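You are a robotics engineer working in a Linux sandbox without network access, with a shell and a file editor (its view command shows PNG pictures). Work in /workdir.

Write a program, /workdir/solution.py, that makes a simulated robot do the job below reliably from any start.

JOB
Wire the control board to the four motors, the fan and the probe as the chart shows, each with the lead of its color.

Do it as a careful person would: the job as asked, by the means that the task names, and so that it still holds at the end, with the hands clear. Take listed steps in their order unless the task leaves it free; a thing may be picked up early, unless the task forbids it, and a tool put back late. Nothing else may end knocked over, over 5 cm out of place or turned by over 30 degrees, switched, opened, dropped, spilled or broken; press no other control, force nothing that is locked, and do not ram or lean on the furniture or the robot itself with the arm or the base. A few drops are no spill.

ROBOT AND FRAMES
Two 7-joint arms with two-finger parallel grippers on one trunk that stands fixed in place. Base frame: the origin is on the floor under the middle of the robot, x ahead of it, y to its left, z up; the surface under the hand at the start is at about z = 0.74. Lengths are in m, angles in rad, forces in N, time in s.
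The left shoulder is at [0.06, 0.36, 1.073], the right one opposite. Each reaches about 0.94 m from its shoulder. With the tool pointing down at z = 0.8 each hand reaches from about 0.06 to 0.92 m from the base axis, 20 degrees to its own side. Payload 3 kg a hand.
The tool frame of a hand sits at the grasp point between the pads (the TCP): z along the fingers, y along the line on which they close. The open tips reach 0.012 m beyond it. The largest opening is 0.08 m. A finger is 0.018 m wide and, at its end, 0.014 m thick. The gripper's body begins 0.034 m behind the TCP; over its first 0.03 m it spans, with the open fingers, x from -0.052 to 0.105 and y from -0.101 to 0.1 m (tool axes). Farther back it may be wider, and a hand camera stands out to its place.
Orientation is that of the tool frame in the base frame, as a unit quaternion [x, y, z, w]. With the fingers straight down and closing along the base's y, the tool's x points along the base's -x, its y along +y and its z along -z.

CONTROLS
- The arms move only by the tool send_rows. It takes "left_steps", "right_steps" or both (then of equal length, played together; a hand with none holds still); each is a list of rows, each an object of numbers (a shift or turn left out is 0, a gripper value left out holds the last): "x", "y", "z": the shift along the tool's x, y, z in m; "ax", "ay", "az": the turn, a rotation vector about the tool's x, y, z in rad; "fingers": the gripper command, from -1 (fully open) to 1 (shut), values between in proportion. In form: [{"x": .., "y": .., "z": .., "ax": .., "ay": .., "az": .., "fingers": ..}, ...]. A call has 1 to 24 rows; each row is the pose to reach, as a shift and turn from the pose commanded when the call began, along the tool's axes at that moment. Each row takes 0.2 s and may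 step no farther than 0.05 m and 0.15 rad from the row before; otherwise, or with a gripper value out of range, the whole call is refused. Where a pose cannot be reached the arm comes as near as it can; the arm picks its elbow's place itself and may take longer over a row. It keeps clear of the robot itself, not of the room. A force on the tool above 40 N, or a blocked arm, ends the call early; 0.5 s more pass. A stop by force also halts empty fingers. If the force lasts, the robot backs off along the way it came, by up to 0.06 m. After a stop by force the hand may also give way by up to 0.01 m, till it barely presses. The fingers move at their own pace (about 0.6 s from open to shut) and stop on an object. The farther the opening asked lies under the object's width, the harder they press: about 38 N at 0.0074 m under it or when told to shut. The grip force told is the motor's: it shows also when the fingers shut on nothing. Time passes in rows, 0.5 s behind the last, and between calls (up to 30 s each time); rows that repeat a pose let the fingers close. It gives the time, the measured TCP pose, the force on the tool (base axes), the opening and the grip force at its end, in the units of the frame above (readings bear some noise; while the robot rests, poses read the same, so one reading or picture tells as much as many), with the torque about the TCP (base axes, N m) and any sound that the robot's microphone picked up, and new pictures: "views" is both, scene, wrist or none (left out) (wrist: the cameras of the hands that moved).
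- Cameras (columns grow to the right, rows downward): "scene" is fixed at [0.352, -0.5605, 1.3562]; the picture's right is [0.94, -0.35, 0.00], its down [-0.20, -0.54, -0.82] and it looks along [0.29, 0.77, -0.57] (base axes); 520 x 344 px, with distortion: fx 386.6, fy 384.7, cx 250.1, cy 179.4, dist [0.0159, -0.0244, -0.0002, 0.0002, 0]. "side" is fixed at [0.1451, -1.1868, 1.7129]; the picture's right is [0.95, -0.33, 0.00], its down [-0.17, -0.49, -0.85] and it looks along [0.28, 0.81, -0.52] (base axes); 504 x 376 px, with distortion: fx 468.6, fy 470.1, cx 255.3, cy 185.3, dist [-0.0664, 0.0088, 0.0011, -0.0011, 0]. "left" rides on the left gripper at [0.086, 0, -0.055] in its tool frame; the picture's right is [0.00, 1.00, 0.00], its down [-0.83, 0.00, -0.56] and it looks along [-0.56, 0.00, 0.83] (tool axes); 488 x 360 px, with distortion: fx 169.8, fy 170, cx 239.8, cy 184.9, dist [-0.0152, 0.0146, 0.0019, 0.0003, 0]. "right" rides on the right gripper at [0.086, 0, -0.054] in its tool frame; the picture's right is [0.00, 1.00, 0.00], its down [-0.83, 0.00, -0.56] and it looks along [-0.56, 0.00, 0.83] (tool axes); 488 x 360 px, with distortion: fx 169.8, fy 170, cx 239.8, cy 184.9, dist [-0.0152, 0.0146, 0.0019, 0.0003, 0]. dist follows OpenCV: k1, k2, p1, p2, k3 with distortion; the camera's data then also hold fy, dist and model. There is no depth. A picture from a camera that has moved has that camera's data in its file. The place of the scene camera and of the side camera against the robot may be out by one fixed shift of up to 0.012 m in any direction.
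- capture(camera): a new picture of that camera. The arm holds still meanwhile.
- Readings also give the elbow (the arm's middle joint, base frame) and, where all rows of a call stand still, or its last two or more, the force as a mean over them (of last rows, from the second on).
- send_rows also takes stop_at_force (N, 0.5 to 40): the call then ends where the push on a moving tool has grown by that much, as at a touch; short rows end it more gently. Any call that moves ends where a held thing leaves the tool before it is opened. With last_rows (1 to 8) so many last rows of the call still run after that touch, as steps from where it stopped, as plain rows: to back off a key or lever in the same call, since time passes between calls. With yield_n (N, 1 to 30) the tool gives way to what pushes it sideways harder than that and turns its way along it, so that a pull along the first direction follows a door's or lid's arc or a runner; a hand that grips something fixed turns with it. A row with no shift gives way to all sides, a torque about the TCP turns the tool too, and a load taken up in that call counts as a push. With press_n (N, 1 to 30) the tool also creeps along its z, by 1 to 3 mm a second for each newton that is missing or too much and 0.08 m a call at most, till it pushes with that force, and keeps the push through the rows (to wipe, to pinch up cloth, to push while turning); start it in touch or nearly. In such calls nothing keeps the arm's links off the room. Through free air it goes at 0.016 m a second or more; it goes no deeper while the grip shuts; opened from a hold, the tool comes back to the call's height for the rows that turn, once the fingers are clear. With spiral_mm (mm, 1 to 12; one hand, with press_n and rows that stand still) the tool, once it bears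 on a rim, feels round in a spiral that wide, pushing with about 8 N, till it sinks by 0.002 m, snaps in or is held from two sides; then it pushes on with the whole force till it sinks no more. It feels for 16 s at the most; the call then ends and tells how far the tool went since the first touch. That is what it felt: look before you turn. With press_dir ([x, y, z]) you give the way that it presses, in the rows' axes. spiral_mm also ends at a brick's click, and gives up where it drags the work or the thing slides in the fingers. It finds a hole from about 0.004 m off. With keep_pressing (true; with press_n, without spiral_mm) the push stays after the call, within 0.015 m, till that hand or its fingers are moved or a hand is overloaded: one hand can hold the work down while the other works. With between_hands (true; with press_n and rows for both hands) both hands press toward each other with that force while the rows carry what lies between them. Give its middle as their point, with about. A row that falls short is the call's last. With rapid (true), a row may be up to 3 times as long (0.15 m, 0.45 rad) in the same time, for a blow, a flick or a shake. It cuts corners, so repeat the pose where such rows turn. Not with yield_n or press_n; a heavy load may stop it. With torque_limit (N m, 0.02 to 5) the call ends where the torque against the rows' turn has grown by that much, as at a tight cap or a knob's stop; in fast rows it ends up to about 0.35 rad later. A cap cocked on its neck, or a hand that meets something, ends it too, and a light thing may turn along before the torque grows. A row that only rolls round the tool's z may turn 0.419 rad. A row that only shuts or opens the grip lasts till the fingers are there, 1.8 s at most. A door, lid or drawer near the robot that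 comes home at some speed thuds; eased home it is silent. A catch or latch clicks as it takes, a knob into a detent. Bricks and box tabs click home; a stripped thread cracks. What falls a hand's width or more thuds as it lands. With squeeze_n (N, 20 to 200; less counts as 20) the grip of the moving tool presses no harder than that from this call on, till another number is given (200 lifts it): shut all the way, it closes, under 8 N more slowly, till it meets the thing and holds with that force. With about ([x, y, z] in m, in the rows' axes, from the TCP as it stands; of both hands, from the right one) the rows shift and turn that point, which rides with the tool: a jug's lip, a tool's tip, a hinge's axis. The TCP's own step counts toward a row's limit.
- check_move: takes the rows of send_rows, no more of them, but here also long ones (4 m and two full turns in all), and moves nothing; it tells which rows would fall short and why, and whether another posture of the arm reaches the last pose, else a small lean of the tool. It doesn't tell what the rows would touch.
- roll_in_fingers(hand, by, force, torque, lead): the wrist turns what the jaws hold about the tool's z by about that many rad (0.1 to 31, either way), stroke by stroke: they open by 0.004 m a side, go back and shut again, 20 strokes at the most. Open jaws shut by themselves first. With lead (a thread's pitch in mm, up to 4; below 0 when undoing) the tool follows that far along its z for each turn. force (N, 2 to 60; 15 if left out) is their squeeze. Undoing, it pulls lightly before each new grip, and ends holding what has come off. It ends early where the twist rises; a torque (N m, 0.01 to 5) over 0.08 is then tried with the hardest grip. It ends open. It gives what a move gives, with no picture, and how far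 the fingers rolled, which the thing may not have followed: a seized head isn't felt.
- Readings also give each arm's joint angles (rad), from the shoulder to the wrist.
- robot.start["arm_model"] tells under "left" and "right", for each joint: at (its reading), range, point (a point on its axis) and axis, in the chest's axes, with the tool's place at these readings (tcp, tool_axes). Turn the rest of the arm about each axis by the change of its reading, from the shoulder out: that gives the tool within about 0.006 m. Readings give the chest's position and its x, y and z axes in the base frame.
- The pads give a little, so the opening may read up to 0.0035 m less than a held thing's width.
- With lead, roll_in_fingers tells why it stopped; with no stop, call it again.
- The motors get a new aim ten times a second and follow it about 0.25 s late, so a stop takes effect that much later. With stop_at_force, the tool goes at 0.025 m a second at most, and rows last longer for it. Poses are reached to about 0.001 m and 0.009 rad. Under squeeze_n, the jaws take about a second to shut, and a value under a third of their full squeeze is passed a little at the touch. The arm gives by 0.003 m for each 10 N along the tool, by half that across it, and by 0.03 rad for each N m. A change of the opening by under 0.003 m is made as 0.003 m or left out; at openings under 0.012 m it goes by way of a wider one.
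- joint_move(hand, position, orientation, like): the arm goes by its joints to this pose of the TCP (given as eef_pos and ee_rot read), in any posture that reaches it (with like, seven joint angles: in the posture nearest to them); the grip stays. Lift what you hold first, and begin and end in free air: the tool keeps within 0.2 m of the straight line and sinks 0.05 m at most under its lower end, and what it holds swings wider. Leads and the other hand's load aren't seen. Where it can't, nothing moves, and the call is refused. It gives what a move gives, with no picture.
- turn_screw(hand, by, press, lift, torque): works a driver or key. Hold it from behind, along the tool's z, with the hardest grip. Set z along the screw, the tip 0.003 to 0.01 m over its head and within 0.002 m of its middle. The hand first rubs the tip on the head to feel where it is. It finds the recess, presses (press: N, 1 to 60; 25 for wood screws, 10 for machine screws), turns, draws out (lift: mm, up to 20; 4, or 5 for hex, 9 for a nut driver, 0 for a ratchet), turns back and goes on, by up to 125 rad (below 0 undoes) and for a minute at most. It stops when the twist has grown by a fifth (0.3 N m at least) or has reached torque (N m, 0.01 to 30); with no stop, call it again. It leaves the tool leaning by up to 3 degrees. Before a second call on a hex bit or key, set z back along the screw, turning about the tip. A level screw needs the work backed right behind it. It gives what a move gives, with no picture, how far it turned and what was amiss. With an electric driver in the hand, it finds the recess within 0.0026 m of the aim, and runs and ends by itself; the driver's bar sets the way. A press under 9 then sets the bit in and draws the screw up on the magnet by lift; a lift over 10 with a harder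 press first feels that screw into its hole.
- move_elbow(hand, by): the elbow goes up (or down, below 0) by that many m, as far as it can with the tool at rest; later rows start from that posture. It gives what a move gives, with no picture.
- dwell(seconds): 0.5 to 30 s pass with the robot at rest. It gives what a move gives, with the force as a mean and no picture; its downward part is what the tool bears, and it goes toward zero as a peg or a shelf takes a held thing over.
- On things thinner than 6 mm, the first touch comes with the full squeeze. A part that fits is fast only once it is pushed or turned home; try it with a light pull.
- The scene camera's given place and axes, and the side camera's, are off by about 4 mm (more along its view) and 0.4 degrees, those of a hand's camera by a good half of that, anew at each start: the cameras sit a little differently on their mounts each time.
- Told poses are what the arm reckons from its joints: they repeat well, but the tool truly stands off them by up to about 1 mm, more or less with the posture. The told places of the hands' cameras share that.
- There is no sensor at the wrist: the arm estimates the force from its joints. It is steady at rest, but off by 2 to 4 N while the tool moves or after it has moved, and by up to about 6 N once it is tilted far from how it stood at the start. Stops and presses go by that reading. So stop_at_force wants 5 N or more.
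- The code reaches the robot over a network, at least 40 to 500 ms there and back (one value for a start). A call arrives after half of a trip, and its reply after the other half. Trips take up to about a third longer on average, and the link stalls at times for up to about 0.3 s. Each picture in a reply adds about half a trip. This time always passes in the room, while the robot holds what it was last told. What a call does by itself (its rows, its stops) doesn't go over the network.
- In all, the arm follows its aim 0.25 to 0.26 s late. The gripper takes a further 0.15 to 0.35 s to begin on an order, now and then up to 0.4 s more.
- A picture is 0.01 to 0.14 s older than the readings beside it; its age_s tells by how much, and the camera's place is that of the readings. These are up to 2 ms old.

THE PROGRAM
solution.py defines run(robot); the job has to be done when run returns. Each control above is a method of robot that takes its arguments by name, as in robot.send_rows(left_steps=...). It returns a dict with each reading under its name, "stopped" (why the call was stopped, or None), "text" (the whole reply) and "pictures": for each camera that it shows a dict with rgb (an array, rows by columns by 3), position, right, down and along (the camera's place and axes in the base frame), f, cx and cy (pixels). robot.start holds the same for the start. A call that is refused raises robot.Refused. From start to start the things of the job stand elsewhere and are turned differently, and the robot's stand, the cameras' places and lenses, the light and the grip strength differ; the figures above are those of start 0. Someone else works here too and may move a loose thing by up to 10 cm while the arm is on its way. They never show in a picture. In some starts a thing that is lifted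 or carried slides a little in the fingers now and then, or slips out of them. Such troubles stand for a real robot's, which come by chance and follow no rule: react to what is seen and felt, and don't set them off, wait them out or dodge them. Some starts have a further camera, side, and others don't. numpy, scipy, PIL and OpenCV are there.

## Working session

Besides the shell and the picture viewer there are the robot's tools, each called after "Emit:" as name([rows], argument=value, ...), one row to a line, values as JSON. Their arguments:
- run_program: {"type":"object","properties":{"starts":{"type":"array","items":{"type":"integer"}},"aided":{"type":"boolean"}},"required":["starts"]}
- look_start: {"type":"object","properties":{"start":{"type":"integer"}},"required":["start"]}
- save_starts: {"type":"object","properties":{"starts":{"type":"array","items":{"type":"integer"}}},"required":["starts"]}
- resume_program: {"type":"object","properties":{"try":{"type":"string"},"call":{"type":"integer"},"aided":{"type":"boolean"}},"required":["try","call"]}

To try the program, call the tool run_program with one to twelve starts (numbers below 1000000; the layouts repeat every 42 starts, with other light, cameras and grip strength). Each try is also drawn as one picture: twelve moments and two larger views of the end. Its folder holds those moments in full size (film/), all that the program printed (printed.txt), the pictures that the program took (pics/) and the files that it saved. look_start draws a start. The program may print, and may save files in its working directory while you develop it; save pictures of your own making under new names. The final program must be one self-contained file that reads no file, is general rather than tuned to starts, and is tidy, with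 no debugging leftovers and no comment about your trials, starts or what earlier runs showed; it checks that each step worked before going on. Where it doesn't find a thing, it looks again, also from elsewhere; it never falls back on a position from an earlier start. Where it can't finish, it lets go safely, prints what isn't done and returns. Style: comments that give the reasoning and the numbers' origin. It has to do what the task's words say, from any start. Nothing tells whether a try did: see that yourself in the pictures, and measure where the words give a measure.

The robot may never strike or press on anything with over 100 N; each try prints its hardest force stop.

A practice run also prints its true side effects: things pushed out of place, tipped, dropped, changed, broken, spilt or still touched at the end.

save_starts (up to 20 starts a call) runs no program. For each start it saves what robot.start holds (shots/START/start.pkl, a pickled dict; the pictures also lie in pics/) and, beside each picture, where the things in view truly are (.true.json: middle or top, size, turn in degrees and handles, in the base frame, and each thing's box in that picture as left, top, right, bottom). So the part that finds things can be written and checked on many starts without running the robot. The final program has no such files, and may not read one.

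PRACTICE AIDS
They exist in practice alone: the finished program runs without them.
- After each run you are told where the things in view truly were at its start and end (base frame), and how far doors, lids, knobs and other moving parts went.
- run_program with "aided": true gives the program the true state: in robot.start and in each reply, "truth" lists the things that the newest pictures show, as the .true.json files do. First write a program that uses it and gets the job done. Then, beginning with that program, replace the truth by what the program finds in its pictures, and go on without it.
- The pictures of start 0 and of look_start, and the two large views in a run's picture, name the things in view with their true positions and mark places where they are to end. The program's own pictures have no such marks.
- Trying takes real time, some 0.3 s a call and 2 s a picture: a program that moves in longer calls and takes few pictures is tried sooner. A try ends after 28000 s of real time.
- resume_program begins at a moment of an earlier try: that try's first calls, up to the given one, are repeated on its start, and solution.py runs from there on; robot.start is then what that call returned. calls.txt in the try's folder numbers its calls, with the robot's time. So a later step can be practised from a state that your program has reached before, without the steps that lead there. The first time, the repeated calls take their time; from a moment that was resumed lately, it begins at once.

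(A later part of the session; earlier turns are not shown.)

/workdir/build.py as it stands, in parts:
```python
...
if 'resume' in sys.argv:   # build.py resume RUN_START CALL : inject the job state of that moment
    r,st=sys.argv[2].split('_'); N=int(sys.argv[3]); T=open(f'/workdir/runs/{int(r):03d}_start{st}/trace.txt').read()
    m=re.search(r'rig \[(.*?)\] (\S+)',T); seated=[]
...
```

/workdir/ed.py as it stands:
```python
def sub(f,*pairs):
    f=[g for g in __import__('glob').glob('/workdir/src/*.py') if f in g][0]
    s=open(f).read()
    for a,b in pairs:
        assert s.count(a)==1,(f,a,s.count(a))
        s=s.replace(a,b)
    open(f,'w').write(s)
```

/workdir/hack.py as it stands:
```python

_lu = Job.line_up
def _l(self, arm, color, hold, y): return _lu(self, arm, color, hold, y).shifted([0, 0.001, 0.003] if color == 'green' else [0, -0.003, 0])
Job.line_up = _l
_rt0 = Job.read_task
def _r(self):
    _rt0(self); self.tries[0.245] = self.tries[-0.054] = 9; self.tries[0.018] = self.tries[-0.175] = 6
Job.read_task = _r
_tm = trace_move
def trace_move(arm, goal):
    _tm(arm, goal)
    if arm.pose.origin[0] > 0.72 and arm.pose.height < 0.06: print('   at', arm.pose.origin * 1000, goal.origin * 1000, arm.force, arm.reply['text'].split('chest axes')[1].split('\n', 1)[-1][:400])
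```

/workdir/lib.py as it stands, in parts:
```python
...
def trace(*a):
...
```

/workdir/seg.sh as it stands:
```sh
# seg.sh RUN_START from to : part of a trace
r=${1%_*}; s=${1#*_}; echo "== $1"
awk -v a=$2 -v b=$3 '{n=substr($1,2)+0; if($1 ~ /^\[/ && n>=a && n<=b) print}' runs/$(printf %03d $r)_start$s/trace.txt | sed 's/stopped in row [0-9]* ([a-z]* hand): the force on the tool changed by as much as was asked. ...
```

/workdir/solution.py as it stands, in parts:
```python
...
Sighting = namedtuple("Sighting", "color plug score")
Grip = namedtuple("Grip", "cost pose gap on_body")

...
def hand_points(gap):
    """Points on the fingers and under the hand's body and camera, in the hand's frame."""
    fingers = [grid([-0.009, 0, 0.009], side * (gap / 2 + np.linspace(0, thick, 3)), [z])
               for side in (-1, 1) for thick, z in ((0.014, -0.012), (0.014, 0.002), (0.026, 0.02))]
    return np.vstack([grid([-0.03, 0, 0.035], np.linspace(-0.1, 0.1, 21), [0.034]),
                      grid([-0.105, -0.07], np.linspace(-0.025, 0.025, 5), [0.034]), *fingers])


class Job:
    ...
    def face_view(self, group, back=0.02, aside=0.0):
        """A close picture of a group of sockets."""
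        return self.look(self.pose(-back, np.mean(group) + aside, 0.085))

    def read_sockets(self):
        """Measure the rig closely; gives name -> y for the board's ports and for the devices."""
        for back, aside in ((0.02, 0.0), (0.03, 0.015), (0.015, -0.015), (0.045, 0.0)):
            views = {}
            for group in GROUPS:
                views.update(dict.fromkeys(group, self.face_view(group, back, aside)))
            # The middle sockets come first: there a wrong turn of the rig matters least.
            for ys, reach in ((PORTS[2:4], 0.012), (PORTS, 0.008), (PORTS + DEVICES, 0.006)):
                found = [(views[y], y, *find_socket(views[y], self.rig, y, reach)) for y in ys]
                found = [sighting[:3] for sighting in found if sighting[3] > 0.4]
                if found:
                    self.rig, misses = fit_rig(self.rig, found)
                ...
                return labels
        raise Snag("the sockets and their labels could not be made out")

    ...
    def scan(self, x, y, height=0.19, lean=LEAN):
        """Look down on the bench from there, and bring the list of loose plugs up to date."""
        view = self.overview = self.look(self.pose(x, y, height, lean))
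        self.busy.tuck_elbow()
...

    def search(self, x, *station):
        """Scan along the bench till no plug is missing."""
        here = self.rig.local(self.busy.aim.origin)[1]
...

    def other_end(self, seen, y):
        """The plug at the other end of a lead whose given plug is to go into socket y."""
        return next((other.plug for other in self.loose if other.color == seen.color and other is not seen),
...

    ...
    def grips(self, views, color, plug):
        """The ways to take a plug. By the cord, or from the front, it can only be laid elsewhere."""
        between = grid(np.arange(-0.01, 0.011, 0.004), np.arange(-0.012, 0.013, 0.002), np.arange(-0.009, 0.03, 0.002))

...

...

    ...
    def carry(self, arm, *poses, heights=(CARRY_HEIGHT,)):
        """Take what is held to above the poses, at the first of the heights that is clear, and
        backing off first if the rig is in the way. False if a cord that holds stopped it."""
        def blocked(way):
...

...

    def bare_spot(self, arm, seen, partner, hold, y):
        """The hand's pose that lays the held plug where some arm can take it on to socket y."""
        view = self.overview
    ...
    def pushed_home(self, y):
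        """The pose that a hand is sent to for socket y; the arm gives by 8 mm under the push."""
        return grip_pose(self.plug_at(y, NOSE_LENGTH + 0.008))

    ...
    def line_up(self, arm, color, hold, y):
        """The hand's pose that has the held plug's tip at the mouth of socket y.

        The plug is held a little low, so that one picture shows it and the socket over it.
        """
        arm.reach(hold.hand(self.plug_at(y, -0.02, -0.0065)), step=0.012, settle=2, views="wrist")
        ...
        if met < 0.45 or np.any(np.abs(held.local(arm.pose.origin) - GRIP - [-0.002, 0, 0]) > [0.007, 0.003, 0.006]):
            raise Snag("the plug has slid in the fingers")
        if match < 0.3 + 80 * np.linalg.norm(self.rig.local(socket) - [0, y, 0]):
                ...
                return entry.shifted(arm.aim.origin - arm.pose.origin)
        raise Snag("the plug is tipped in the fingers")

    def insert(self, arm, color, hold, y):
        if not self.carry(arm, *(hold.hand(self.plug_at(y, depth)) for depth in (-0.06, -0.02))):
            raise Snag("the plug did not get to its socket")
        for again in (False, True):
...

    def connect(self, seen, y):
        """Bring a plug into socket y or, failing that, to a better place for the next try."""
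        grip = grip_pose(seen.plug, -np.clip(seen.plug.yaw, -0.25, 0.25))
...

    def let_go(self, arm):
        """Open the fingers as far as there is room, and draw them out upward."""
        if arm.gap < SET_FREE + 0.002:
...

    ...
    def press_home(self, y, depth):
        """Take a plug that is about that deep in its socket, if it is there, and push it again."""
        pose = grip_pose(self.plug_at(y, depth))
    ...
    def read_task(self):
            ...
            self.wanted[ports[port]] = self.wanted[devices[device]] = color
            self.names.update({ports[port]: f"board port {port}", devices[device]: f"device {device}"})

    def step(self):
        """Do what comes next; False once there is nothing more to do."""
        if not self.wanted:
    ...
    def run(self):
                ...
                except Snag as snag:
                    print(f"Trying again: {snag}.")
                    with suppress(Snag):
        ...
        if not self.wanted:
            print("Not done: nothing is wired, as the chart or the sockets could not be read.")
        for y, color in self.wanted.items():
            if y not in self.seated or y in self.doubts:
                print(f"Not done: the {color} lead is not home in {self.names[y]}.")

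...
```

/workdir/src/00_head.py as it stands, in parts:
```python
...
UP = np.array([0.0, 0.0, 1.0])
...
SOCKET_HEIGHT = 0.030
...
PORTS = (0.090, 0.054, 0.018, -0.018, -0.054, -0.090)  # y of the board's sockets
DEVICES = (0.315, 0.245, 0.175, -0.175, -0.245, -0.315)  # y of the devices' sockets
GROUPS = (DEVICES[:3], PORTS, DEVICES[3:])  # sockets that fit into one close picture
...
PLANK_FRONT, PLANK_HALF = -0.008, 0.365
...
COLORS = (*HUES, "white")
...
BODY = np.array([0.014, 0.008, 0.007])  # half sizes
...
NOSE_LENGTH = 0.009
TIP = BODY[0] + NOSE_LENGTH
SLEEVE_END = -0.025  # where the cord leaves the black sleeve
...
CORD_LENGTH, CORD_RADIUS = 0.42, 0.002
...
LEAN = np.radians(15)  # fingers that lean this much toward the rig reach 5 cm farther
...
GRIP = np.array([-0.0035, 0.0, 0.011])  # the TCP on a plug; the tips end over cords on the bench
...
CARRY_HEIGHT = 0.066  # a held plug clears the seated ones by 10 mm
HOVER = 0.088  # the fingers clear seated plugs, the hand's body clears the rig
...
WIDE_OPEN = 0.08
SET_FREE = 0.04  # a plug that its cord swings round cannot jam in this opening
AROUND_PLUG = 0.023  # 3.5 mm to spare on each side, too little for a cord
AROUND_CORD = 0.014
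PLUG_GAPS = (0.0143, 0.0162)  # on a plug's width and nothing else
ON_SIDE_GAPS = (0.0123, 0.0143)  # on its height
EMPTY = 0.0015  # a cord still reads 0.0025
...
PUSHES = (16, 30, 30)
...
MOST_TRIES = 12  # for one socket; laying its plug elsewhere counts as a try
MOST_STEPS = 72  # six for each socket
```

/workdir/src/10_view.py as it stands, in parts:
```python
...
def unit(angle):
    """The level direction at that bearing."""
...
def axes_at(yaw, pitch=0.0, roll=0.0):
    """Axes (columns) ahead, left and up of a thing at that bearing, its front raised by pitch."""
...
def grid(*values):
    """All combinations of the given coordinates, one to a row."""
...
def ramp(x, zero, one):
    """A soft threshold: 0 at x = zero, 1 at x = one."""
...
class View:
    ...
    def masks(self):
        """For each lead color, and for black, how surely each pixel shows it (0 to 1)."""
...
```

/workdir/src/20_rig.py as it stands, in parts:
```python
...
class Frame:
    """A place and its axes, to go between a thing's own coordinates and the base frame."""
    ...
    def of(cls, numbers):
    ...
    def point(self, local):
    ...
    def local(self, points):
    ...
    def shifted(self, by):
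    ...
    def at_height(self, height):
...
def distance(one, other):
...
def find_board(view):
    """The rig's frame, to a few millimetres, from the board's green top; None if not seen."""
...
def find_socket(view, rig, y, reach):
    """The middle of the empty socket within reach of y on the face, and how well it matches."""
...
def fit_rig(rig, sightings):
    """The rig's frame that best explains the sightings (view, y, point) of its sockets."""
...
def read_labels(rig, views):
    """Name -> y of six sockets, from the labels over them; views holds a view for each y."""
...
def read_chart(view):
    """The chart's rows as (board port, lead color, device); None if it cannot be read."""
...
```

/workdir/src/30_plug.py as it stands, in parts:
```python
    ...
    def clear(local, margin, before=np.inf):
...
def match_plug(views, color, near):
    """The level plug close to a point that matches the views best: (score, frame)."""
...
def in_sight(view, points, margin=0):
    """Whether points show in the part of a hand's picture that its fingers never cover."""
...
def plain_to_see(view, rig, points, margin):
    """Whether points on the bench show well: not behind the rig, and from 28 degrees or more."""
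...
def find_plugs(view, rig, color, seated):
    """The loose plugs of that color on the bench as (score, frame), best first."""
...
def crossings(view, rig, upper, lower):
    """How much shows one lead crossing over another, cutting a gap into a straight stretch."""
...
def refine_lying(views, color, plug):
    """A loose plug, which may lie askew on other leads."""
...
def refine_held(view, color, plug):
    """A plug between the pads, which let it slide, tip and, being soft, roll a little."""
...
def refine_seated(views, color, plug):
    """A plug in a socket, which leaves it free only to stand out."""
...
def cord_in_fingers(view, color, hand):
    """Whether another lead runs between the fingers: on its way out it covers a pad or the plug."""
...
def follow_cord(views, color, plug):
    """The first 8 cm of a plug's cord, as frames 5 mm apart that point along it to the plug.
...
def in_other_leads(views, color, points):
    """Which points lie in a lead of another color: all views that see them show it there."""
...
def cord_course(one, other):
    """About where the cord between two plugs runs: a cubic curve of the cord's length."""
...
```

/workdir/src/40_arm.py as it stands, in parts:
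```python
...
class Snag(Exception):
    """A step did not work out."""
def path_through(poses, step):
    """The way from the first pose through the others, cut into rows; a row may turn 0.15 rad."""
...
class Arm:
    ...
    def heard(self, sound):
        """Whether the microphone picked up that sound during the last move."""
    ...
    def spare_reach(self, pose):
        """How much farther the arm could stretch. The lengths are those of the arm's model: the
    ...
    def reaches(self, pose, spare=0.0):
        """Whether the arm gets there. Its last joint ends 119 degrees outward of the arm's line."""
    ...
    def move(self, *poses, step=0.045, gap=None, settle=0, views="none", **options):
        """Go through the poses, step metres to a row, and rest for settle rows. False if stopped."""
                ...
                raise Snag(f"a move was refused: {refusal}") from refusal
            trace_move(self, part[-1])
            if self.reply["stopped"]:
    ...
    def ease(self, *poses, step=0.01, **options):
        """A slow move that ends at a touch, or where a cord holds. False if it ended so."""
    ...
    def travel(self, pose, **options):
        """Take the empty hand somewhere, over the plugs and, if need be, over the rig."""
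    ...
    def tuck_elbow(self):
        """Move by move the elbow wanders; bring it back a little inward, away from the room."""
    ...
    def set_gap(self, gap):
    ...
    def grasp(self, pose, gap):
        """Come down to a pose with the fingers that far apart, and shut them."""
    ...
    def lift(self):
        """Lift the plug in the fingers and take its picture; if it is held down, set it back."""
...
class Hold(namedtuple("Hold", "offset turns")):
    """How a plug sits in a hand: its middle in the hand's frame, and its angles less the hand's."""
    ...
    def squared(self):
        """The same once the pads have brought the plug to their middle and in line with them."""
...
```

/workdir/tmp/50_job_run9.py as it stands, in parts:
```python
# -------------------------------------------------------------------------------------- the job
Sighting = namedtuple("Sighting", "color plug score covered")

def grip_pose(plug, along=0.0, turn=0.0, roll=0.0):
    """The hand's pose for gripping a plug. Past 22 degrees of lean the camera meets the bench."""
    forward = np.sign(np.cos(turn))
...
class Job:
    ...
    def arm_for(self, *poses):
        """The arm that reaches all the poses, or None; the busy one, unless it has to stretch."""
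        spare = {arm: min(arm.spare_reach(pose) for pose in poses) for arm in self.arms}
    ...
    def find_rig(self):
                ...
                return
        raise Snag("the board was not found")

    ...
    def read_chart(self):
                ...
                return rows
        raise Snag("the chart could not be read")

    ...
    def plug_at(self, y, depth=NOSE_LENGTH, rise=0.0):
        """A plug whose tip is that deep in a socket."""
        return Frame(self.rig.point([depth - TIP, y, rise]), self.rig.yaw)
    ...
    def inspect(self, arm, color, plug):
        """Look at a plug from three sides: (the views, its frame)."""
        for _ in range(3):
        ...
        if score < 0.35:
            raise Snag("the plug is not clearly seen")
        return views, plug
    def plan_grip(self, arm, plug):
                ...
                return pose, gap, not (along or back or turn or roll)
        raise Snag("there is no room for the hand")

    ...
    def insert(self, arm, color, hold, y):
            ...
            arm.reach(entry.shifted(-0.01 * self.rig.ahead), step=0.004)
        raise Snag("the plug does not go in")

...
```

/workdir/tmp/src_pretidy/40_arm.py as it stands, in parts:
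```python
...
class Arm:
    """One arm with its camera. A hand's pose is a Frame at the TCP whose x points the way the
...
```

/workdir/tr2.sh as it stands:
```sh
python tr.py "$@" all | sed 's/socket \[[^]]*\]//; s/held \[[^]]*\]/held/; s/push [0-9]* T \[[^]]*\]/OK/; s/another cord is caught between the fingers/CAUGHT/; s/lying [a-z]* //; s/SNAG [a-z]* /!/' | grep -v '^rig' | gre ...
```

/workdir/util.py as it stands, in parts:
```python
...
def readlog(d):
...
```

```bash
cd /workdir && python - <<'E'
from ed import sub
sub('arm',('''        count = int(np.ceil(max(distance(a, b) / step, np.abs(b.angles - a.angles).sum() / 0.14, 1)))
        path += map(Frame.of, np.linspace(a.numbers, b.numbers, count + 1)[1:])''','''        count = max(distance(a, b) / step, np.abs(b.angles - a.angles).sum() / 0.14, 1)
        path += map(Frame.of, np.linspace(a.numbers, b.numbers, int(np.ceil(count)) + 1)[1:])'''),
('''Go through the poses, step metres to a row, and rest for settle rows. False if stopped.''','''Go through the poses, step metres to a row, then rest settle rows. False if stopped.'''))
E
cat > src/50_job.py <<'E'


# --------------------------------------------------------------------------------- taking a plug
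Grip = namedtuple("Grip", "cost pose gap on_body")
BETWEEN_FINGERS = grid(range(-10, 11, 4), range(-12, 13, 2), range(-9, 30, 2)) / 1000


def grip_pose(plug, turn=0.0, roll=0.0):
    """The hand's pose for gripping a plug. Past 22 degrees of lean the camera meets the bench."""
    lean = np.clip(LEAN + np.sign(np.cos(turn)) * plug.pitch, np.radians(5), np.radians(22))
    # The hand rolls about the plug, and rises so that its lower finger stays off the bench.
    rise = (GRIP[2] + BODY[1] * abs(roll)) * axes_at(plug.yaw + turn, 0.0, roll)[:, 2]
    return Frame(plug.origin + GRIP[0] * plug.ahead + rise, plug.yaw + turn, lean, roll)


def either_way(*sizes):
    """Zero, and these sizes with both signs."""
    return [0.0] + [side * size for size in sizes for side in (-1, 1)]


def grips_for(views, color, plug):
    """The ways to take a plug. By the cord, or from the front, it can only be laid elsewhere."""
    def crowding(pose):
        # A cord that runs right through the fingers fills 30 or more of these points.
        return 2.5 * ramp(in_other_leads(views, color, pose.point(BETWEEN_FINGERS)).sum(), 5, 25)

    for about in (0.0, np.pi):
        least = crowding(grip_pose(plug, about)) + 0.4 * about
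        # A plug that is gripped a little askew rights itself between the pads.
        skews = grid(either_way(0.25, 0.5), either_way(0.17, 0.3), either_way(0.002))
        for turn, roll, shift in skews:
            pose = grip_pose(plug, about + turn, roll).shifted(shift * plug.axes[:, 1])
            cost = least + abs(turn) + 12 * roll ** 2 + 50 * abs(shift)
            yield Grip(cost, pose, AROUND_PLUG + 0.022 * abs(turn), True)
    for spot in follow_cord(views, color, plug):
        origin = spot.at_height(max(spot.height + 0.008, TIPS_CLEAR)).origin
        least = 1.2 + 8 * distance(spot, plug) + crowding(Frame(origin, spot.yaw))
        for about, turn in grid([0, np.pi], either_way(0.4)):
            pose = Frame(origin, spot.yaw + about + turn, LEAN / 2)
            yield Grip(least + 0.1 * about + abs(turn), pose, AROUND_CORD + 0.02 * abs(turn), False)


def hand_points(gap):
    """Points on the fingers and under the hand's body and camera, in the hand's frame."""
    fingers = [grid([-0.009, 0, 0.009], side * (gap / 2 + np.linspace(0, thick, 3)), [z])
               for side in (-1, 1) for thick, z in ((0.014, -0.012), (0.014, 0.002), (0.026, 0.02))]
    return np.vstack([grid([-0.03, 0, 0.035], np.linspace(-0.1, 0.1, 21), [0.034]),
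                      grid([-0.105, -0.07], np.linspace(-0.025, 0.025, 5), [0.034]), *fingers])


# ------------------------------------------------------------------------------------- the bench
Sighting = namedtuple("Sighting", "color plug score")


class Bench:
    """The two arms, and what they have seen of the work. A socket is known by its y on the rig."""

    def __init__(self, robot):
        self.arms = Arm(robot, "left", 1), Arm(robot, "right", -1)
        self.busy = self.arms[0]
        self.rig = None
        self.probe = None  # its socket
        self.wanted = {}  # socket -> the color of its lead
        self.names = {}  # socket -> what it is called
        self.seated = set()  # the sockets whose plugs have snapped in
        self.loose = []  # the loose plugs, as last seen
        self.on_top = Counter()  # by pair of colors: the signs that the first lies on the second
        self.overview = None  # the latest picture from above

    def take(self, arm):
        """Clear the bench for one arm; with None, of both."""
        for other in self.arms:
            if other is not arm and distance(other.aim, other.rest) > 0.02:
                other.travel(other.rest)
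        self.busy = arm
        return arm

    def arm_for(self, *poses):
        """The arm that reaches all the poses, or None; the busy one, unless it has to stretch."""
        spare = {arm: min(arm.spare_reach(pose) for pose in poses) for arm in self.arms}
        return max((arm for arm in self.arms if all(map(arm.reaches, poses))), default=None,
                   key=lambda arm: (min(spare[arm], 0.025), arm is self.busy))

    def arm_near(self, pose):
        """The arm for a pose or, if none reaches it, the one that comes nearest."""
        return self.arm_for(pose) or max(self.arms, key=lambda arm: arm.spare_reach(pose))

    def look(self, pose):
        return self.take(self.arm_near(pose)).look(pose)

    def look_from(self, x, y, height, lean=LEAN):
        """A picture by a hand that faces the rig, at the rig's x and y and that high."""
        origin = self.rig.point([x, y, height - SOCKET_HEIGHT])
        return self.look(Frame(origin, self.rig.yaw, lean))

    def face_view(self, group, back=0.02, aside=0.0):
        """A close picture of a group of sockets."""
        return self.look_from(-back, np.mean(group) + aside, 0.085)

    def find_rig(self):
        """Bring both hands to rest, and look over the bench till the board shows."""
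        for arm in self.arms:
            arm.look(arm.rest)
            arm.tuck_elbow()
        for place in ((0.62, 0.16, 0.97), (0.55, 0.3, 1.0), (0.55, -0.1, 1.0), (0.5, 0.1, 1.08)):
            self.overview = self.look(Frame(place, 0.0, np.radians(25)))
            self.rig = find_board(self.overview)
            if self.rig:
                return
        raise Snag("the board was not found")

    def look_at_chart(self):
        """The chart's rows. It stands behind the board, so the hand looks across from over it."""
        for place in ((0, -0.02, 0.25), (-0.03, -0.02, 0.26), (0.02, 0, 0.24), (0, -0.05, 0.26)):
            view = self.look_from(*place, np.radians(42))
            view.table_rgb = self.overview.table_rgb  # little of the bench shows from here
            if rows := read_chart(view):
                return rows
        raise Snag("the chart could not be read")

    def look_at_sockets(self):
        """Measure the rig closely; gives name -> y for the board's ports and for the devices."""
        for back, aside in ((0.02, 0.0), (0.03, 0.015), (0.015, -0.015), (0.045, 0.0)):
            views = {}
            for group in GROUPS:
                views.update(dict.fromkeys(group, self.face_view(group, back, aside)))
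            # The middle sockets come first: there a wrong turn of the rig matters least.
            for ys, reach in ((PORTS[2:4], 0.012), (PORTS, 0.008), (PORTS + DEVICES, 0.006)):
                found = [(views[y], y, *find_socket(views[y], self.rig, y, reach)) for y in ys]
                found = [sighting for *sighting, match in found if match > 0.4]
                if found:
                    self.rig = fit_rig(self.rig, found)
            trace("rig", self.rig.origin * 1000, self.rig.yaw, len(found))
            labels = [read_labels(self.rig, {y: views[y] for y in ys}) for ys in (PORTS, DEVICES)]
            if len(found) > 8 and all(labels):
                return labels
        raise Snag("the sockets and their labels could not be made out")

    def read_task(self):
        """Find out where the sockets are and which lead each of them is to get."""
        self.find_rig()
        rows = self.look_at_chart()
        ports, devices = self.look_at_sockets()
        self.probe = devices["PROBE"]
        for arm in self.arms:
            arm.rig = self.rig
        for port, color, device in rows:
            self.wanted[ports[port]] = self.wanted[devices[device]] = color
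            self.names[ports[port]] = f"board port {port}"
            self.names[devices[device]] = f"device {device}"

    def sockets(self, color):
        return sorted(y for y, wanted in self.wanted.items() if wanted == color)

    def open_sockets(self, color):
        return [y for y in self.sockets(color) if y not in self.seated]

    def mate(self, y):
        """The other socket of the same lead."""
        return next(other for other in self.sockets(self.wanted[y]) if other != y)

    def plug_at(self, y, depth=NOSE_LENGTH, rise=0.0):
        """A plug whose tip is that deep in a socket."""
        return Frame(self.rig.point([depth - TIP, y, rise]), self.rig.yaw)

    def find(self, view, color, least):
        """The loose plugs of a color that a view shows with at least that score."""
        seated = [self.plug_at(y) for y in self.sockets(color) if y in self.seated]
        return [Sighting(color, plug, score)
                for score, plug in find_plugs(view, self.rig, color, seated) if score > least]

    def not_seen_again(self, view, color, found):
        """A plug that no longer shows may only be hidden; it is kept, but with less trust."""
        for old in self.loose:
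            if old.color == color and all(distance(old.plug, new.plug) > 0.02 for new in found):
                missed = plain_to_see(view, self.rig, [old.plug.origin], 40)[0]
                yield old._replace(score=0.45 * old.score) if missed else old

    def scan(self, x, y, height=0.19, lean=LEAN):
        """Look down on the bench from there, and bring the list of loose plugs up to date."""
        view = self.overview = self.look_from(x, y, height, lean)
        self.busy.tuck_elbow()
        loose, untouched = [], {}
        for color in filter(self.open_sockets, COLORS):
            found, count = self.find(view, color, FAINT), len(self.open_sockets(color))
            if len(found) > 1 and count == 2:
                untouched[color] = found[0].plug
            # Among plugs that are sure enough the fresh sightings stay in front.
            known = [*found, *self.not_seen_again(view, color, found)]
            loose += sorted(known, key=lambda seen: -min(seen.score, SURE))[:count]
        self.loose = loose
        for upper, lower in permutations(untouched, 2):
            if distance(untouched[upper], untouched[lower]) < 0.3:
                self.on_top[upper, lower] += crossings(view, self.rig, upper, lower)
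        trace("scan", [(s.color, *np.r_[self.rig.local(s.plug.origin)[:2] * 1000, np.degrees(s.plug.yaw), s.score * 100].round().astype(int).tolist()) for s in loose], {k: int(v) for k, v in self.on_top.items() if v})

    def search(self, x, *station):
        """Scan along the bench till no plug is missing."""
        here = self.rig.local(self.busy.aim.origin)[1]
        for y in sorted((-0.3, 0.0, 0.3), key=lambda y: abs(y - here)):
            if sum(seen.score > FAIR for seen in self.loose) + len(self.seated) < len(self.wanted):
                self.scan(x, y, *station)

    def inspect(self, arm, color, plug):
        """Look at a plug from three sides: (the views, its frame)."""
        def look(ahead, left, height):
            yaw = np.clip(plug.yaw, -0.7, 0.7)
            pose = Frame(plug.origin + axes_at(yaw) @ [ahead, left, 0], yaw, LEAN).at_height(height)
            rise = max(0.01 - self.clearance(pose, SET_FREE), 0)
            return arm.look(pose.shifted(rise * UP), AROUND_PLUG)

        def unlikeliness(seen):
            return distance(seen.plug, plug) - 0.1 * min(seen.score, SURE)

        for _ in range(3):  # it may have been moved meanwhile
            views, old = [look(0.02, 0, HOVER + 0.025)], plug
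            if found := self.find(views[0], color, COVERED):  # else it may yet show from the sides
                plug = min(found, key=unlikeliness).plug
            if distance(plug, old) < 0.025:
                break
        views += [look(-0.02, left, HOVER) for left in (-0.055, 0.055)]
        score, plug = match_plug(views, color, plug.origin)
        if score < COVERED:
            raise Snag("the plug is not clearly seen")
        plug = refine_lying(views, color, plug)[0]
        trace("lying", color, self.rig.local(plug.origin) * 1000, np.degrees(plug.numbers[3:]), score)
        return views, plug

    def clearance(self, pose, gap, cord=0.0):
        """How far the hand stays over the rig, the plugs and so much of each seated plug's cord."""
        # Front, middle, half width and top in the rig's frame, measured in close-ups.
        boxes = [(PLANK_FRONT, 0.0, PLANK_HALF, -0.022),
                 (0.0, 0.0, 0.34, 0.028),  # the housings
                 (0.008, self.probe, 0.008, PROBE_TOP),
                 *((0.012, at, 0.012, 0.048) for at in DEVICES),  # the motors' shafts
                 *((SLEEVE_END - BODY[0] - cord, at, BODY[1], BODY[2]) for at in self.seated)]
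        points = pose.point(hand_points(gap))
        x, y, z = self.rig.local(points).T
        rises = [z[(x > front - 0.003) & (np.abs(y - at) < half + 0.003)] - top
                 for front, at, half, top in boxes]
        for seen in self.loose:
            x, y, z = seen.plug.local(points).T
            rises.append(z[(np.abs(x) < TIP - 0.002) & (np.abs(y) < BODY[1] + 0.001)] - BODY[2])
        return np.min(np.concatenate(rises), initial=1.0)

    def crowding(self, leads, plug):
        """What share of the bench round a plug's place the leads (a mask of the overview) cover."""
        view = self.overview
        patch = grid(np.arange(-0.033, 0.03, 0.003), np.arange(-0.036, 0.037, 0.002), [0])
        points = plug.point(patch)
        # Wired cords leave their sleeves at socket height and meet the bench 0.1 m farther on.
        rises = ramp(self.rig.local(points)[:, 0], -0.14, -0.04) * SOCKET_HEIGHT - 0.005
        covered = np.maximum(view.at(leads, points), view.at(leads, points + np.outer(rises, UP)))
        covered[~in_sight(view, points)] = 0.06  # as if one cord ran across it
        return np.average(covered, weights=np.exp(-0.5 * (patch[:, 1] / (2 * BODY[1])) ** 2))

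    def depth_seen(self, views, y):
        """How deep the plug's tip is in socket y, to about 0.5 mm; None if it hardly shows."""
        fits = (refine_seated(views, self.wanted[y], self.plug_at(y, depth))
                for depth in (NOSE_LENGTH, 0.004))
        plug, met = max(fits, key=lambda fit: fit[1])
        trace("CHECK", y, self.wanted[y], self.plug_at(y).local(plug.origin) * 1000, met)
        # The light rim and label of an empty socket make up to 0.4 of a white plug's outline.
        return self.rig.local(plug.origin)[0] + TIP if met > 0.45 else None


# --------------------------------------------------------------------------------------- the job
class Job(Bench):
    """Chooses, plugs in and checks. Costs are rough counts of the extra tries a choice may take."""

    def __init__(self, robot):
        super().__init__(robot)
        self.tries = Counter()  # by socket
        self.doubts = Counter()  # by socket: how often in a row its plug could not be made sure of
        self.failed = defaultdict(list)  # by socket: the grips since the last one that was clean

    def other_end(self, seen, y):
        """The plug at the other end of a lead whose given plug is to go into socket y."""
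        ends = (end.plug for end in self.loose if end.color == seen.color and end is not seen)
        return next(ends, self.plug_at(self.mate(y)))

    def hindrance(self, first, then):
        """The cost of wiring one lead before another: it may drag that one along from under it,
        come to lie on its plugs, or brush them on the way."""
        now = final = cord_course(*map(self.plug_at, self.sockets(first)))
        ends = [seen.plug for seen in self.loose if seen.color == first]
        if len(ends) == 2:
            now = cord_course(*sorted(ends, key=lambda plug: plug.origin[1]))
        sweep = np.linspace(final, now, 12)
        cost = 1.5 * (self.on_top[then, first] > self.on_top[first, then])
        for seen in self.loose:
            if seen.color == then:
                gaps = np.linalg.norm((sweep - seen.plug.origin)[..., :2], axis=2).min(1)
                cost += ramp(gaps[0], 0.04, 0.012) + 0.4 * ramp(gaps.min(), 0.025, 0.012)
        return cost

    def cost_of_beginning(self, seen, partner, y):
        """A lead is finished before the next is begun. Both its plugs should be known, the left one
        should go to the left socket, or the cord gets a curl, and neither over the other."""
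        side = np.sign(y - self.mate(y))
        left = np.cross(UP, seen.plug.ahead + partner.ahead)
        unknown = sum(end.color == seen.color for end in self.loose) < 2
        curled = side * (seen.plug.origin - partner.origin) @ left < 0
        crossed = side * (y - self.rig.local(partner.origin)[1]) < 0.035
        return 2 + 0.5 * (self.tries[y] == 0) + 3 * unknown + 5 * curled + 3 * crossed

    def best_choice(self):
        """The plug that is best plugged in next, and its socket; None if there is none."""
        colors = {seen.color for seen in self.loose}
        hindrances = {pair: self.hindrance(*pair) for pair in permutations(colors, 2)}
        orders = {order: sum(map(hindrances.get, combinations(order, 2)))
                  for order in permutations(colors)}

        def cost(choice):
            seen, y = choice
            partner = self.other_end(seen, y)
            total = min(hindered for order, hindered in orders.items() if order[0] == seen.color)
            total += 1.5 * max(self.tries[y] - 2, 0) + 4 * ramp(seen.score, FAIR, FAINT)
            total += distance(partner, self.plug_at(y))  # a long pull drags it
            if self.mate(y) not in self.seated:
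                total += self.cost_of_beginning(seen, partner, y)
            return total

        return min(((seen, y) for seen in self.loose for y in self.open_sockets(seen.color)
                    if self.tries[y] < MOST_TRIES), key=cost, default=None)

    def choose(self):
        """The best choice after a fresh look over its plug, and for any plugs that are missing."""
        for _ in range(3):
            if choice := self.best_choice():
                x, y, _ = self.rig.local(choice[0].plug.origin)
                self.scan(np.clip(x - 0.04, -0.2, -0.13), y)
            self.search(-0.17)
            choice = self.best_choice()
            if not choice or choice[0].score < FAIR:
                self.search(-0.2, 0.24, 0.0)  # from higher up and to the bench's edge
                self.search(-0.05, 0.15, 0.0)  # steeply, into the foot of the rig
            elif abs(choice[0].plug.origin[1] - self.overview.position[1]) < 0.1:
                break
        return self.best_choice()

    def pick(self, arm, color, plug, y):
        """Take a plug, by its cord if need be: (how it is held, whether it can be plugged in so)."""
        def cost(grip):
            # The first 4 cm of a wired cord are too stiff to give way under a finger.
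            total = grip.cost + 1.5 * (self.clearance(grip.pose, grip.gap, 0.04) < 0)
            for old in self.failed[y]:
                turned = np.abs(old.pose.angles - grip.pose.angles).max()
                alike = distance(old.pose, grip.pose) + 0.08 * turned < 0.015
                total += 2 * (old.on_body == grip.on_body) + 2 * alike
            return total

        views, plug = self.inspect(arm, color, plug)
        grips = [grip for grip in grips_for(views, color, plug)
                 if arm.reaches(grip.pose, -0.002) and self.clearance(grip.pose, grip.gap) > 0]
        if not grips:
            raise Snag("there is no room for the hand")
        grip = min(grips, key=cost)
        trace("grip", grip.on_body, grip.cost, np.degrees(grip.pose.angles - [plug.yaw, 0, 0]))
        self.failed[y].append(grip)
        arm.grasp(grip.pose, grip.gap)
        hold = Hold.of(plug, arm.aim)
        from_behind = abs(hold.turns[0]) < np.pi / 2
        if grip.on_body and from_behind and PLUG_GAPS[0] < arm.gap < PLUG_GAPS[1]:
            return hold.squared(), True
        return Hold.of(Frame(plug.origin, plug.yaw, 0.0, arm.aim.roll), arm.aim), False

    def carry(self, arm, *poses, heights=(CARRY_HEIGHT,)):
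        """Take what is held to above the poses, at the first of the heights that is clear, and
        backing off first if the rig is in the way. False if it was stopped."""
        def blocked(way):
            # A plug's tip stands 18 mm before the fingers, and its underside up to 8 mm lower.
            spots = (pose.shifted(ahead * unit(pose.yaw) - 0.008 * UP)
                     for pose in path_through(way, 0.01) for ahead in (0, 0.018))
            return sum(self.clearance(spot, arm.gap) < 0 for spot in spots)

        routes = ((arm.aim, arm.aim.shifted(-back * self.rig.ahead), *poses)
                  for back in (0, 0.02, 0.04, 0.07, 0.11))
        ways = ([pose.at_height(height) for pose in route] for route in routes for height in heights)
        return arm.ease(*min(ways, key=blocked))

    def spots_in_reach(self, arm, hold, facing):
        """Where an arm can lay the held plug, as nearly facing that way as it can: (plug, hand)."""
        yaws = sorted(np.arange(-2.4, 2.5, 0.3), key=lambda yaw: abs(yaw - facing))
        for x, y in grid(np.arange(-0.22, -0.07, 0.02), np.arange(-0.42, 0.43, 0.01)):
            plugs = (Frame(self.rig.point([x, y, BODY[2] - SOCKET_HEIGHT]), yaw) for yaw in yaws)
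            if plug := next((plug for plug in plugs if arm.reaches(hold.hand(plug))), None):
                hand = hold.hand(plug).at_height(plug.height + GRIP[2])
                yield plug, Frame(hand.origin, hand.yaw, min(hand.pitch, LEAN))

    def bare_spot(self, arm, seen, partner, hold, y):
        """The hand's pose that lays the held plug where some arm can take it on to socket y."""
        leads = np.max([self.overview.masks[name] for name in COLORS if name != seen.color], axis=0)
        held, far_end = hold.plug(arm.aim), self.rig.local(partner.origin)
        side = np.sign(y - self.mate(y))
        # Its cord would swing the plug back if it were turned far from how it lay.
        goal, pull, facing = y, 1, np.clip(seen.plug.yaw, -0.6, 0.6)
        if ON_SIDE_GAPS[0] < arm.gap < ON_SIDE_GAPS[1]:
            # A bent cord holds this plug on its side; drawn out and turned, it may let it tip over.
            goal, pull, facing = far_end[1] + side * 0.28, 12, -np.copysign(0.9, seen.plug.yaw)

        def cost(option):
            plug, hand = option
            spot, way = self.rig.local(plug.origin), (plug.origin - held.origin) * [1, 1, 0]
            onward = self.arm_for(grip_pose(plug).shifted([0.02, 0, 0]), self.pushed_home(y))
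            return (7 * self.crowding(leads, plug)
                    + 5 * (self.clearance(hand, SET_FREE) < 0)
                    + 2 * (onward is None)
                    + 2 * np.linalg.norm(way) + 0.2 * abs(plug.yaw - facing)
                    + 3 * max(-way @ held.ahead, 0)  # a cord that is pushed back buckles
                    + pull * np.hypot(spot[0] + 0.14, spot[1] - goal)  # clear of raised cords
                    + (side * (spot - far_end)[1] < 0.04)  # the lead would cross itself
                    + (distance(plug, partner) > CORD_LENGTH - 0.06))  # or be drawn taut

        return min(self.spots_in_reach(arm, hold, facing), key=cost)[1]

    def put_down(self, arm, pose):
        """Lay what is held down at a pose of the hand; False if it had to be laid short of that."""
        trace("put", self.rig.local(pose.origin) * 1000, np.degrees(pose.yaw))
        source = arm.aim.shifted(-max(self.rig.local(arm.aim.origin)[0] + 0.06, 0) * self.rig.ahead)
        # Low over the bench the cord slides along; higher up it would fold under the plug.
        arrived = self.carry(arm, pose, heights=(0.04, 0.052, CARRY_HEIGHT))
        arm.lower(arm.aim.at_height(pose.height))
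        arm.set_gap(SET_FREE if arrived else AROUND_PLUG)
        # A cord that was taken along may hang on a pad; it drops off near where it came from.
        self.carry(arm, source)
        arm.move(arm.aim.at_height(HOVER))
        arm.set_gap(WIDE_OPEN)
        return arrived

    def pushed_home(self, y):
        """The pose that a hand is sent to for socket y; the arm gives by 8 mm under the push."""
        return grip_pose(self.plug_at(y, NOSE_LENGTH + 0.008))

    def inward(self, pose, depth):
        return pose.shifted(depth * self.rig.ahead)

    def line_up(self, arm, color, hold, y):
        """The hand's pose that has the held plug's tip at the mouth of socket y.

        The plug is held a little low, so that one picture shows it and the socket over it.
        """
        arm.reach(hold.hand(self.plug_at(y, -0.02, -0.0065)), step=0.012, settle=2, views="wrist")
        view = arm.view()
        held, met = refine_held(view, color, hold.plug(arm.pose))
        socket, match = find_socket(view, self.rig, y, 0.004)
        trace("held", (held.origin - hold.plug(arm.pose).origin) * 1000, np.degrees(held.angles), met, "socket", (self.rig.local(socket) - [0, y, 0]) * 1000, match)
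        gripped_at = held.local(arm.pose.origin)
        if met < 0.35 or np.any(gripped_at != np.clip(gripped_at, *GRIP_LIMITS)):
            raise Snag("the plug has slid in the fingers")
        if match < 0.3 + 80 * np.linalg.norm(self.rig.local(socket) - [0, y, 0]):
            socket = self.rig.point([0, y, 0])  # a poor match counts only where it is expected
        # The pads keep the plug's yaw better than a picture tells it.
        held = Frame(held.origin, arm.pose.yaw, held.pitch, np.clip(held.roll, -0.14, 0.14))
        hold = Hold.of(held, arm.pose)
        # The plug goes in level, or nearly so if the hand would else meet the rig or the bench.
        for pitch in np.radians([0, 2, -2, 4, -4, 6, -6]):
            tip = Frame(socket, self.rig.yaw, pitch)
            entry = hold.hand(tip.shifted(-TIP * tip.ahead))
            if 8 < np.degrees(entry.pitch) < 27 and arm.spare_reach(self.inward(entry, 0.016)) > 0:
                return entry.shifted(arm.aim.origin - arm.pose.origin)
        raise Snag("the plug is tipped in the fingers")

    def push(self, arm, entry, forces=PUSHES):
        """Push the held plug home from entry, its pose at the socket's mouth. True if it snapped.

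        A light push comes first, and the firm ones follow only if the tip has found the opening.
        """
        snapped = False
        for force in forces:
            left_over = float(np.clip(-arm.force @ self.rig.ahead - 3, 0, 8))  # from the last push
            arrived = arm.move(self.inward(entry, 0.02), step=0.0015, stop_at_force=force - left_over)
            snapped |= arm.heard("snap")
            if arrived:
                arm.move(arm.pose)  # ends the push, as a stop does
            depth = (arm.pose.origin - entry.origin) @ self.rig.ahead
            trace("push", force, snapped, (arm.pose.origin - entry.origin) * 1000)
            if depth < 0.001 or snapped and depth > NOSE_LENGTH:
                break
        return snapped

    def feel_in(self, arm):
        """Feel round for the opening with a plug that has missed it. True if it snapped home."""
        way = self.rig.ahead @ arm.aim.axes @ arm.TOOL
        arm.move(arm.aim, settle=3, press_n=28, spiral_mm=4, press_dir=way.tolist())
        arm.aim = arm.pose  # the search has moved the commanded pose
        trace("push", 28, arm.heard("snap"), arm.force)
        return arm.heard("snap")

    def insert(self, arm, color, hold, y):
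        """Carry the held plug to its socket and push it in: by sight, and failing that by feel."""
        if not self.carry(arm, *(hold.hand(self.plug_at(y, depth)) for depth in (-0.06, -0.02))):
            raise Snag("the plug did not get to its socket")
        for by_feel in (False, True):
            entry = self.line_up(arm, color, hold, y)
            arm.reach(self.inward(entry, -0.012), self.inward(entry, -0.004), step=0.006)
            if self.feel_in(arm) if by_feel else self.push(arm, entry):
                self.seated.add(y)
                return
            arm.reach(self.inward(entry, -0.01), step=0.004)
        raise Snag("the plug does not go in")

    def connect(self, seen, y):
        """Bring a plug into socket y or, failing that, to a better place for the next try."""
        grip = grip_pose(seen.plug, -np.clip(seen.plug.yaw, -0.25, 0.25))
        arm = self.take(self.arm_for(grip, self.pushed_home(y)) or self.arm_near(grip))
        trace("CONNECT", seen.color, y, arm.name)
        partner = self.other_end(seen, y)
        self.loose = [other for other in self.loose if other is not seen]
        hold, fit = self.pick(arm, seen.color, seen.plug, y)
        direct = fit and arm.reaches(self.pushed_home(y))
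        caught = direct and cord_in_fingers(arm.lift(), seen.color, arm.pose)
        clean = not caught and (fit or arm.gap < PLUG_GAPS[0])
        try:
            if caught:
                raise Snag("another cord is caught between the fingers")
            if direct:
                self.insert(arm, seen.color, hold, y)
        finally:
            if y not in self.seated and arm.gap > EMPTY:
                clean &= self.put_down(arm, self.bare_spot(arm, seen, partner, hold, y))
            if clean:
                del self.failed[y]

    def let_go(self, arm):
        """Open the fingers as far as there is room, and draw them out upward."""
        if arm.gap < SET_FREE + 0.002:
            room = self.clearance(arm.aim, SET_FREE) > 0
            arm.set_gap(SET_FREE if room else max(AROUND_PLUG, arm.gap))
        arm.move(arm.aim.at_height(max(HOVER, arm.aim.height)), step=0.015)

    def press_home(self, y, depth):
        """Take a plug that is about that deep in its socket, if it is there, and push it again."""
        arm = self.take(self.arm_near(self.pushed_home(y)))
        trace("PRESS", y, depth)
        try:
            arm.grasp(grip_pose(self.plug_at(y, depth)), AROUND_PLUG)
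        finally:
            if arm.gap < EMPTY:
                self.seated.remove(y)
        self.push(arm, grip_pose(self.plug_at(y, 0.0)), PUSHES[-1:])
        self.let_go(arm)

    def check(self):
        """Look at the seated plugs from three sides, and press home any that is in doubt."""
        for group in filter(self.seated.intersection, GROUPS):
            views = [self.face_view(group, aside=aside) for aside in (0.03, 0.0, -0.03)]
            for y in sorted(self.seated.intersection(group)):
                depth = self.depth_seen(views, y) or NOSE_LENGTH / 2
                if depth < NOSE_LENGTH - 0.001:
                    self.doubts[y] += 1
                    if self.doubts[y] > 3:
                        continue
                    self.press_home(y, max(depth, 0.0))
                del self.doubts[y]

    def step(self):
        """Do what comes next; False once there is nothing more to do."""
        if not self.wanted:
            self.read_task()
        choice = len(self.seated) < len(self.wanted) and self.choose()
        if choice:
            self.tries[choice[1]] += 1
            self.connect(*choice)
            self.let_go(self.busy)
        count = len(self.seated)
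        if not choice or any(arm.heard_pop for arm in self.arms):
            for arm in self.arms:
                arm.heard_pop = False
            self.check()
        return bool(choice) or len(self.seated) < count

    def work(self):
        """Go on step by step, trying again after a snag; in any case end with the hands clear."""
        try:
            for _ in range(MOST_STEPS):
                try:
                    if not self.step():
                        break
                except Snag as snag:
                    print(f"Trying again: {snag}.")
                    with suppress(Snag):
                        self.let_go(self.busy)
        finally:
            with suppress(Snag):
                self.let_go(self.busy)
                self.take(None)
        trace("RESULT", len(self.seated), sum(self.tries.values()), max(arm.reply["time"] for arm in self.arms))

    def report(self):
        """Say what is not done."""
        undone = [f"the {color} lead is not home in {self.names[y]}"
                  for y, color in self.wanted.items() if y not in self.seated or y in self.doubts]
        if not self.wanted:
            undone = ["nothing is wired, as the chart or the sockets could not be read"]
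        print(f"Not done: {'; '.join(undone)}." if undone else "All plugs are home in their sockets.")


def run(robot):
    job = Job(robot)
    job.work()
    job.report()
E
python - <<'E'
from ed import sub
sub('head',
('''RIG_BOX = ([0.0, -PLANK_HALF, -SOCKET_HEIGHT], [0.1, PLANK_HALF, 0.072])  # up to the probe's top''',
'''PROBE_TOP = 0.072  # the rig's tallest part
RIG_BOX = ([0.0, -PLANK_HALF, -SOCKET_HEIGHT], [0.1, PLANK_HALF, PROBE_TOP])'''),
('''# Heights of the TCP over the bench.
''','''# Heights of the TCP over the bench.
TIPS_CLEAR = 0.0125  # the fingertips just clear it
'''),
("the fingers clear the probe, the rig's tallest part","the fingers clear the probe"),
('''the tips end over cords on the bench
''','''the tips end over cords on the bench
GRIP_LIMITS = ([-0.0125, -0.003, 0.005], [0.0015, 0.003, 0.017])  # the pads still lie on its body
'''),
('''SURE = 0.65  # a score that needs a plug's body, sleeve and nose or cord all to show
''','''# Scores of a plug in a picture. Its body alone gives up to 0.55; sleeve, nose and cord the rest.
SURE, FAIR, FAINT, COVERED = 0.65, 0.5, 0.4, 0.3

'''))
E
awk 'length>100 && !/trace\(/ {print FILENAME":"FNR":"length": "$0}' src/*.py
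```

```text
src/50_job.py:343:101:         """Take a plug, by its cord if need be: (how it is held, whether it can be plugged in so)."""
src/50_job.py:379:101:         ways = ([pose.at_height(height) for pose in route] for route in routes for height in heights)
src/50_job.py:472:102:             arrived = arm.move(self.inward(entry, 0.02), step=0.0015, stop_at_force=force - left_over)
src/50_job.py:596:102:         print(f"Not done: {'; '.join(undone)}." if undone else "All plugs are home in their sockets.")
```

```bash
cd /workdir && python - <<'E'
from ed import sub
sub('job',
('(how it is held, whether it can be plugged in so)','(how it is held, whether it can go in like that)'),
('''        ways = ([pose.at_height(height) for pose in route] for route in routes for height in heights)''','''        ways = ([pose.at_height(height) for pose in route]
                for route in routes for height in heights)'''),
('''            left_over = float(np.clip(-arm.force @ self.rig.ahead - 3, 0, 8))  # from the last push
            arrived = arm.move(self.inward(entry, 0.02), step=0.0015, stop_at_force=force - left_over)''',
'''            # Some push stays after a stop, and the next stop counts from there.
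            more = force - float(np.clip(-arm.force @ self.rig.ahead - 3, 0, 8))
            arrived = arm.move(self.inward(entry, 0.02), step=0.0015, stop_at_force=more)'''),
('''        print(f"Not done: {'; '.join(undone)}." if undone else "All plugs are home in their sockets.")''','''        print(f"Not done: {'; '.join(undone)}." if undone else "All leads are plugged in.")'''))
E
cat > t_replay.py <<'E'
import sys,glob,numpy as np,cv2
from util import readlog
from multiprocessing import Pool
class End(BaseException): pass
def play(a):
    src,name=a; r,st=name.split('_'); L=readlog(f'runs/{int(r):03d}_start{st}'); G={'trace':lambda*a:0,'trace_move':lambda*a:0,'print':lambda *a:C.append(('print',a))}; C=[]
    cv2.setNumThreads(1)
    exec(''.join(open(f).read() for f in sorted(glob.glob(src+'/*.py'))),G)
    class R:
        start=L[0]; n=0
        class Refused(Exception): pass
        def __getattr__(s,k):
            def call(**kw):
                R.n+=1; C.append((k,kw))
                if R.n not in L: raise End
                return L[R.n]
            return call
    try: G['run'](R())
    except End: pass
    except Exception as e: C.append(('print',repr(e)))
    return C,max(L)
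def flat(c): return np.array([v for k,rows in sorted(c[1].items()) if k.endswith('steps') for row in rows for v in row.values()])
names=sys.argv[2:]
with Pool() as p: res=p.map(play,[(s,n) for n in names for s in (sys.argv[1],'src')],1)
for n,(A,N),(B,_) in zip(names,res[::2],res[1::2]):
    pa,pb=([c[1] for c in X if c[0]=='print'] for X in (A,B)); A,B=([c for c in X if c[0]!='print'] for X in (A,B))
    bad=[i+1 for i,(a,b) in enumerate(zip(A,B)) if a[0]!=b[0] or set(a[1])!=set(b[1]) or flat(a).shape!=flat(b).shape or (len(flat(a)) and np.abs(flat(a)-flat(b)).max()>1e-4) or any(not np.allclose(a[1][k],b[1][k],atol=1e-3) for k in a[1] if k in('stop_at_force','like','position'))or a[1].get('views')!=b[1].get('views')]
    print(n,N,len(A),len(B),'differ at',bad[:8],pa[-2:],pb[-2:])
E
nproc; time timeout 560 python t_replay.py tmp/src_pretidy 21_353 21_442 21_178 21_222
```

```text
2
21_353 216 151 151 differ at [] [('Trying again: the fingers came down on something.',), "KeyError('left')"] [('Trying again: the fingers came down on something.',), "KeyError('left')"]
21_442 214 214 214 differ at [23] [] [('All leads are plugged in.',)]
21_178 254 254 254 differ at [21] [('Trying again: the fingers shut on nothing.',)] [('Trying again: the fingers shut on nothing.',), ('All leads are plugged in.',)]
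21_222 223 223 223 differ at [] [] [('All leads are plugged in.',)]
real	1m31.234s
user	2m56.434s
sys	0m3.895s
```

```bash
cd /workdir && bash seg.sh 21_442 10 26 | cut -c1-220; echo; bash seg.sh 21_178 12 24 | cut -c1-220; echo; bash seg.sh 21_353 136 152 | cut -c1-260; python build.py
```

```text
== 21_442
[10] scan [('red', -53, 221, -11, 90), ('red', -65, 163, -15, 90), ('orange', -148, -304, -22, 94), ('orange', -172, -359, -26, 81), ('green', -120, 60, -11, 98), ('green', -109, 120, -11, 97), ('blue', -136, -65, -14, 9
[13] tuck left 0.48 [ -9.8  21.1  -2.3 228.5   9.1  38.7 -19.4] [-0.1  0.   0.1  3.9 -0.7 -0.6]
[13] scan [('red', -53, 224, -8, 81), ('red', -65, 164, -12, 78), ('orange', -148, -304, -22, 94), ('orange', -172, -359, -26, 81), ('yellow', -80, 429, -7, 78), ('yellow', -88, 369, -8, 76), ('green', -108, 119, -10, 94
[14] scan [('red', -53, 224, -8, 81), ('red', -65, 164, -12, 78), ('orange', -147, -304, -22, 96), ('orange', -170, -359, -23, 86), ('yellow', -80, 429, -7, 78), ('yellow', -88, 369, -8, 76), ('green', -108, 119, -10, 94
[15] CONNECT white -0.32 right
[18] lying white [ -60.5 -278.3  -23.1] [27.2 -0.4 -0.5] 0.99 0.99
[18] grip True 0.0 [ 0.  14.6  0. ]
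[21] gap 0.015
[24] held [-0.5 -0.1  0.8] [-0.1  0.4  0.4] 1.0 socket [-0.  -0.2  0.2] 0.91
[26]      right [-15.1   0.6   0.8] [1.0, 1.3, -1.0] 0.015 ["STOP
[26] push 16 False [4.9 0.6 0.8]

== 21_178
[12] scan [('red', -88, 251, -4, 83), ('red', -93, 191, -5, 81), ('orange', -58, -331, 15, 81), ('orange', -44, -390, 12, 80), ('yellow', -150, 383, 23, 88), ('yellow', -130, 326, 22, 79), ('green', -139, -6, -14, 100), 
[13] CONNECT white -0.32 right
[16] lying white [ -39.8 -239.1  -21.9] [ 8.7 -1.2  0.5] 0.95 0.95
[16] grip True 0.0 [ 0.  13.8  0. ]
[19] gap 0.0152
[22] held [-0.4  0.   0. ] [-0.1  0.2  0.2] 1.0 socket [-0.   0.4  0.6] 0.93
[24]      right [-11.3   0.5   0.9] [-0.7, -0.5, 1.3] 0.0152 ['heard: snap', "STOP
[24] push 16 True [8.7 0.4 0.9]

== 21_353
[138] scan [('orange', -145, -344, -27, 89), ('orange', -115, -291, -29, 56), ('yellow', -179, 321, -38, 99), ('yellow', -145, 369, -34, 97)] {('blue', 'white'): 3, ('white', 'orange'): 10}
[139] CONNECT orange -0.054 left
[143] lying orange [-145.9 -344.   -23. ] [-28.5  -2.2  -0.1] 0.92 1.0
[143] grip True 0.0 [ 0.  12.8  0. ]
[146] gap 0.015
[150] held [-0.4  0.  -0.1] [-0.4  2.6  0.1] 1.0 socket [ 0.  -0.   0.4] 0.58
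[152]      left [-15.2  -0.1  -0.5] [-2.4, 0.6, 0.4] 0.015 ["STOP
[152] push 16 False [ 4.8 -0.1 -0.5]
1541 lines
```

```bash
cd /workdir && python build.py && rm -rf tmp/src_run22 && cp -r src tmp/src_run22; ls runs | tail -3
```

```text
1541 lines
021_start486
021_start89
021_start905
```

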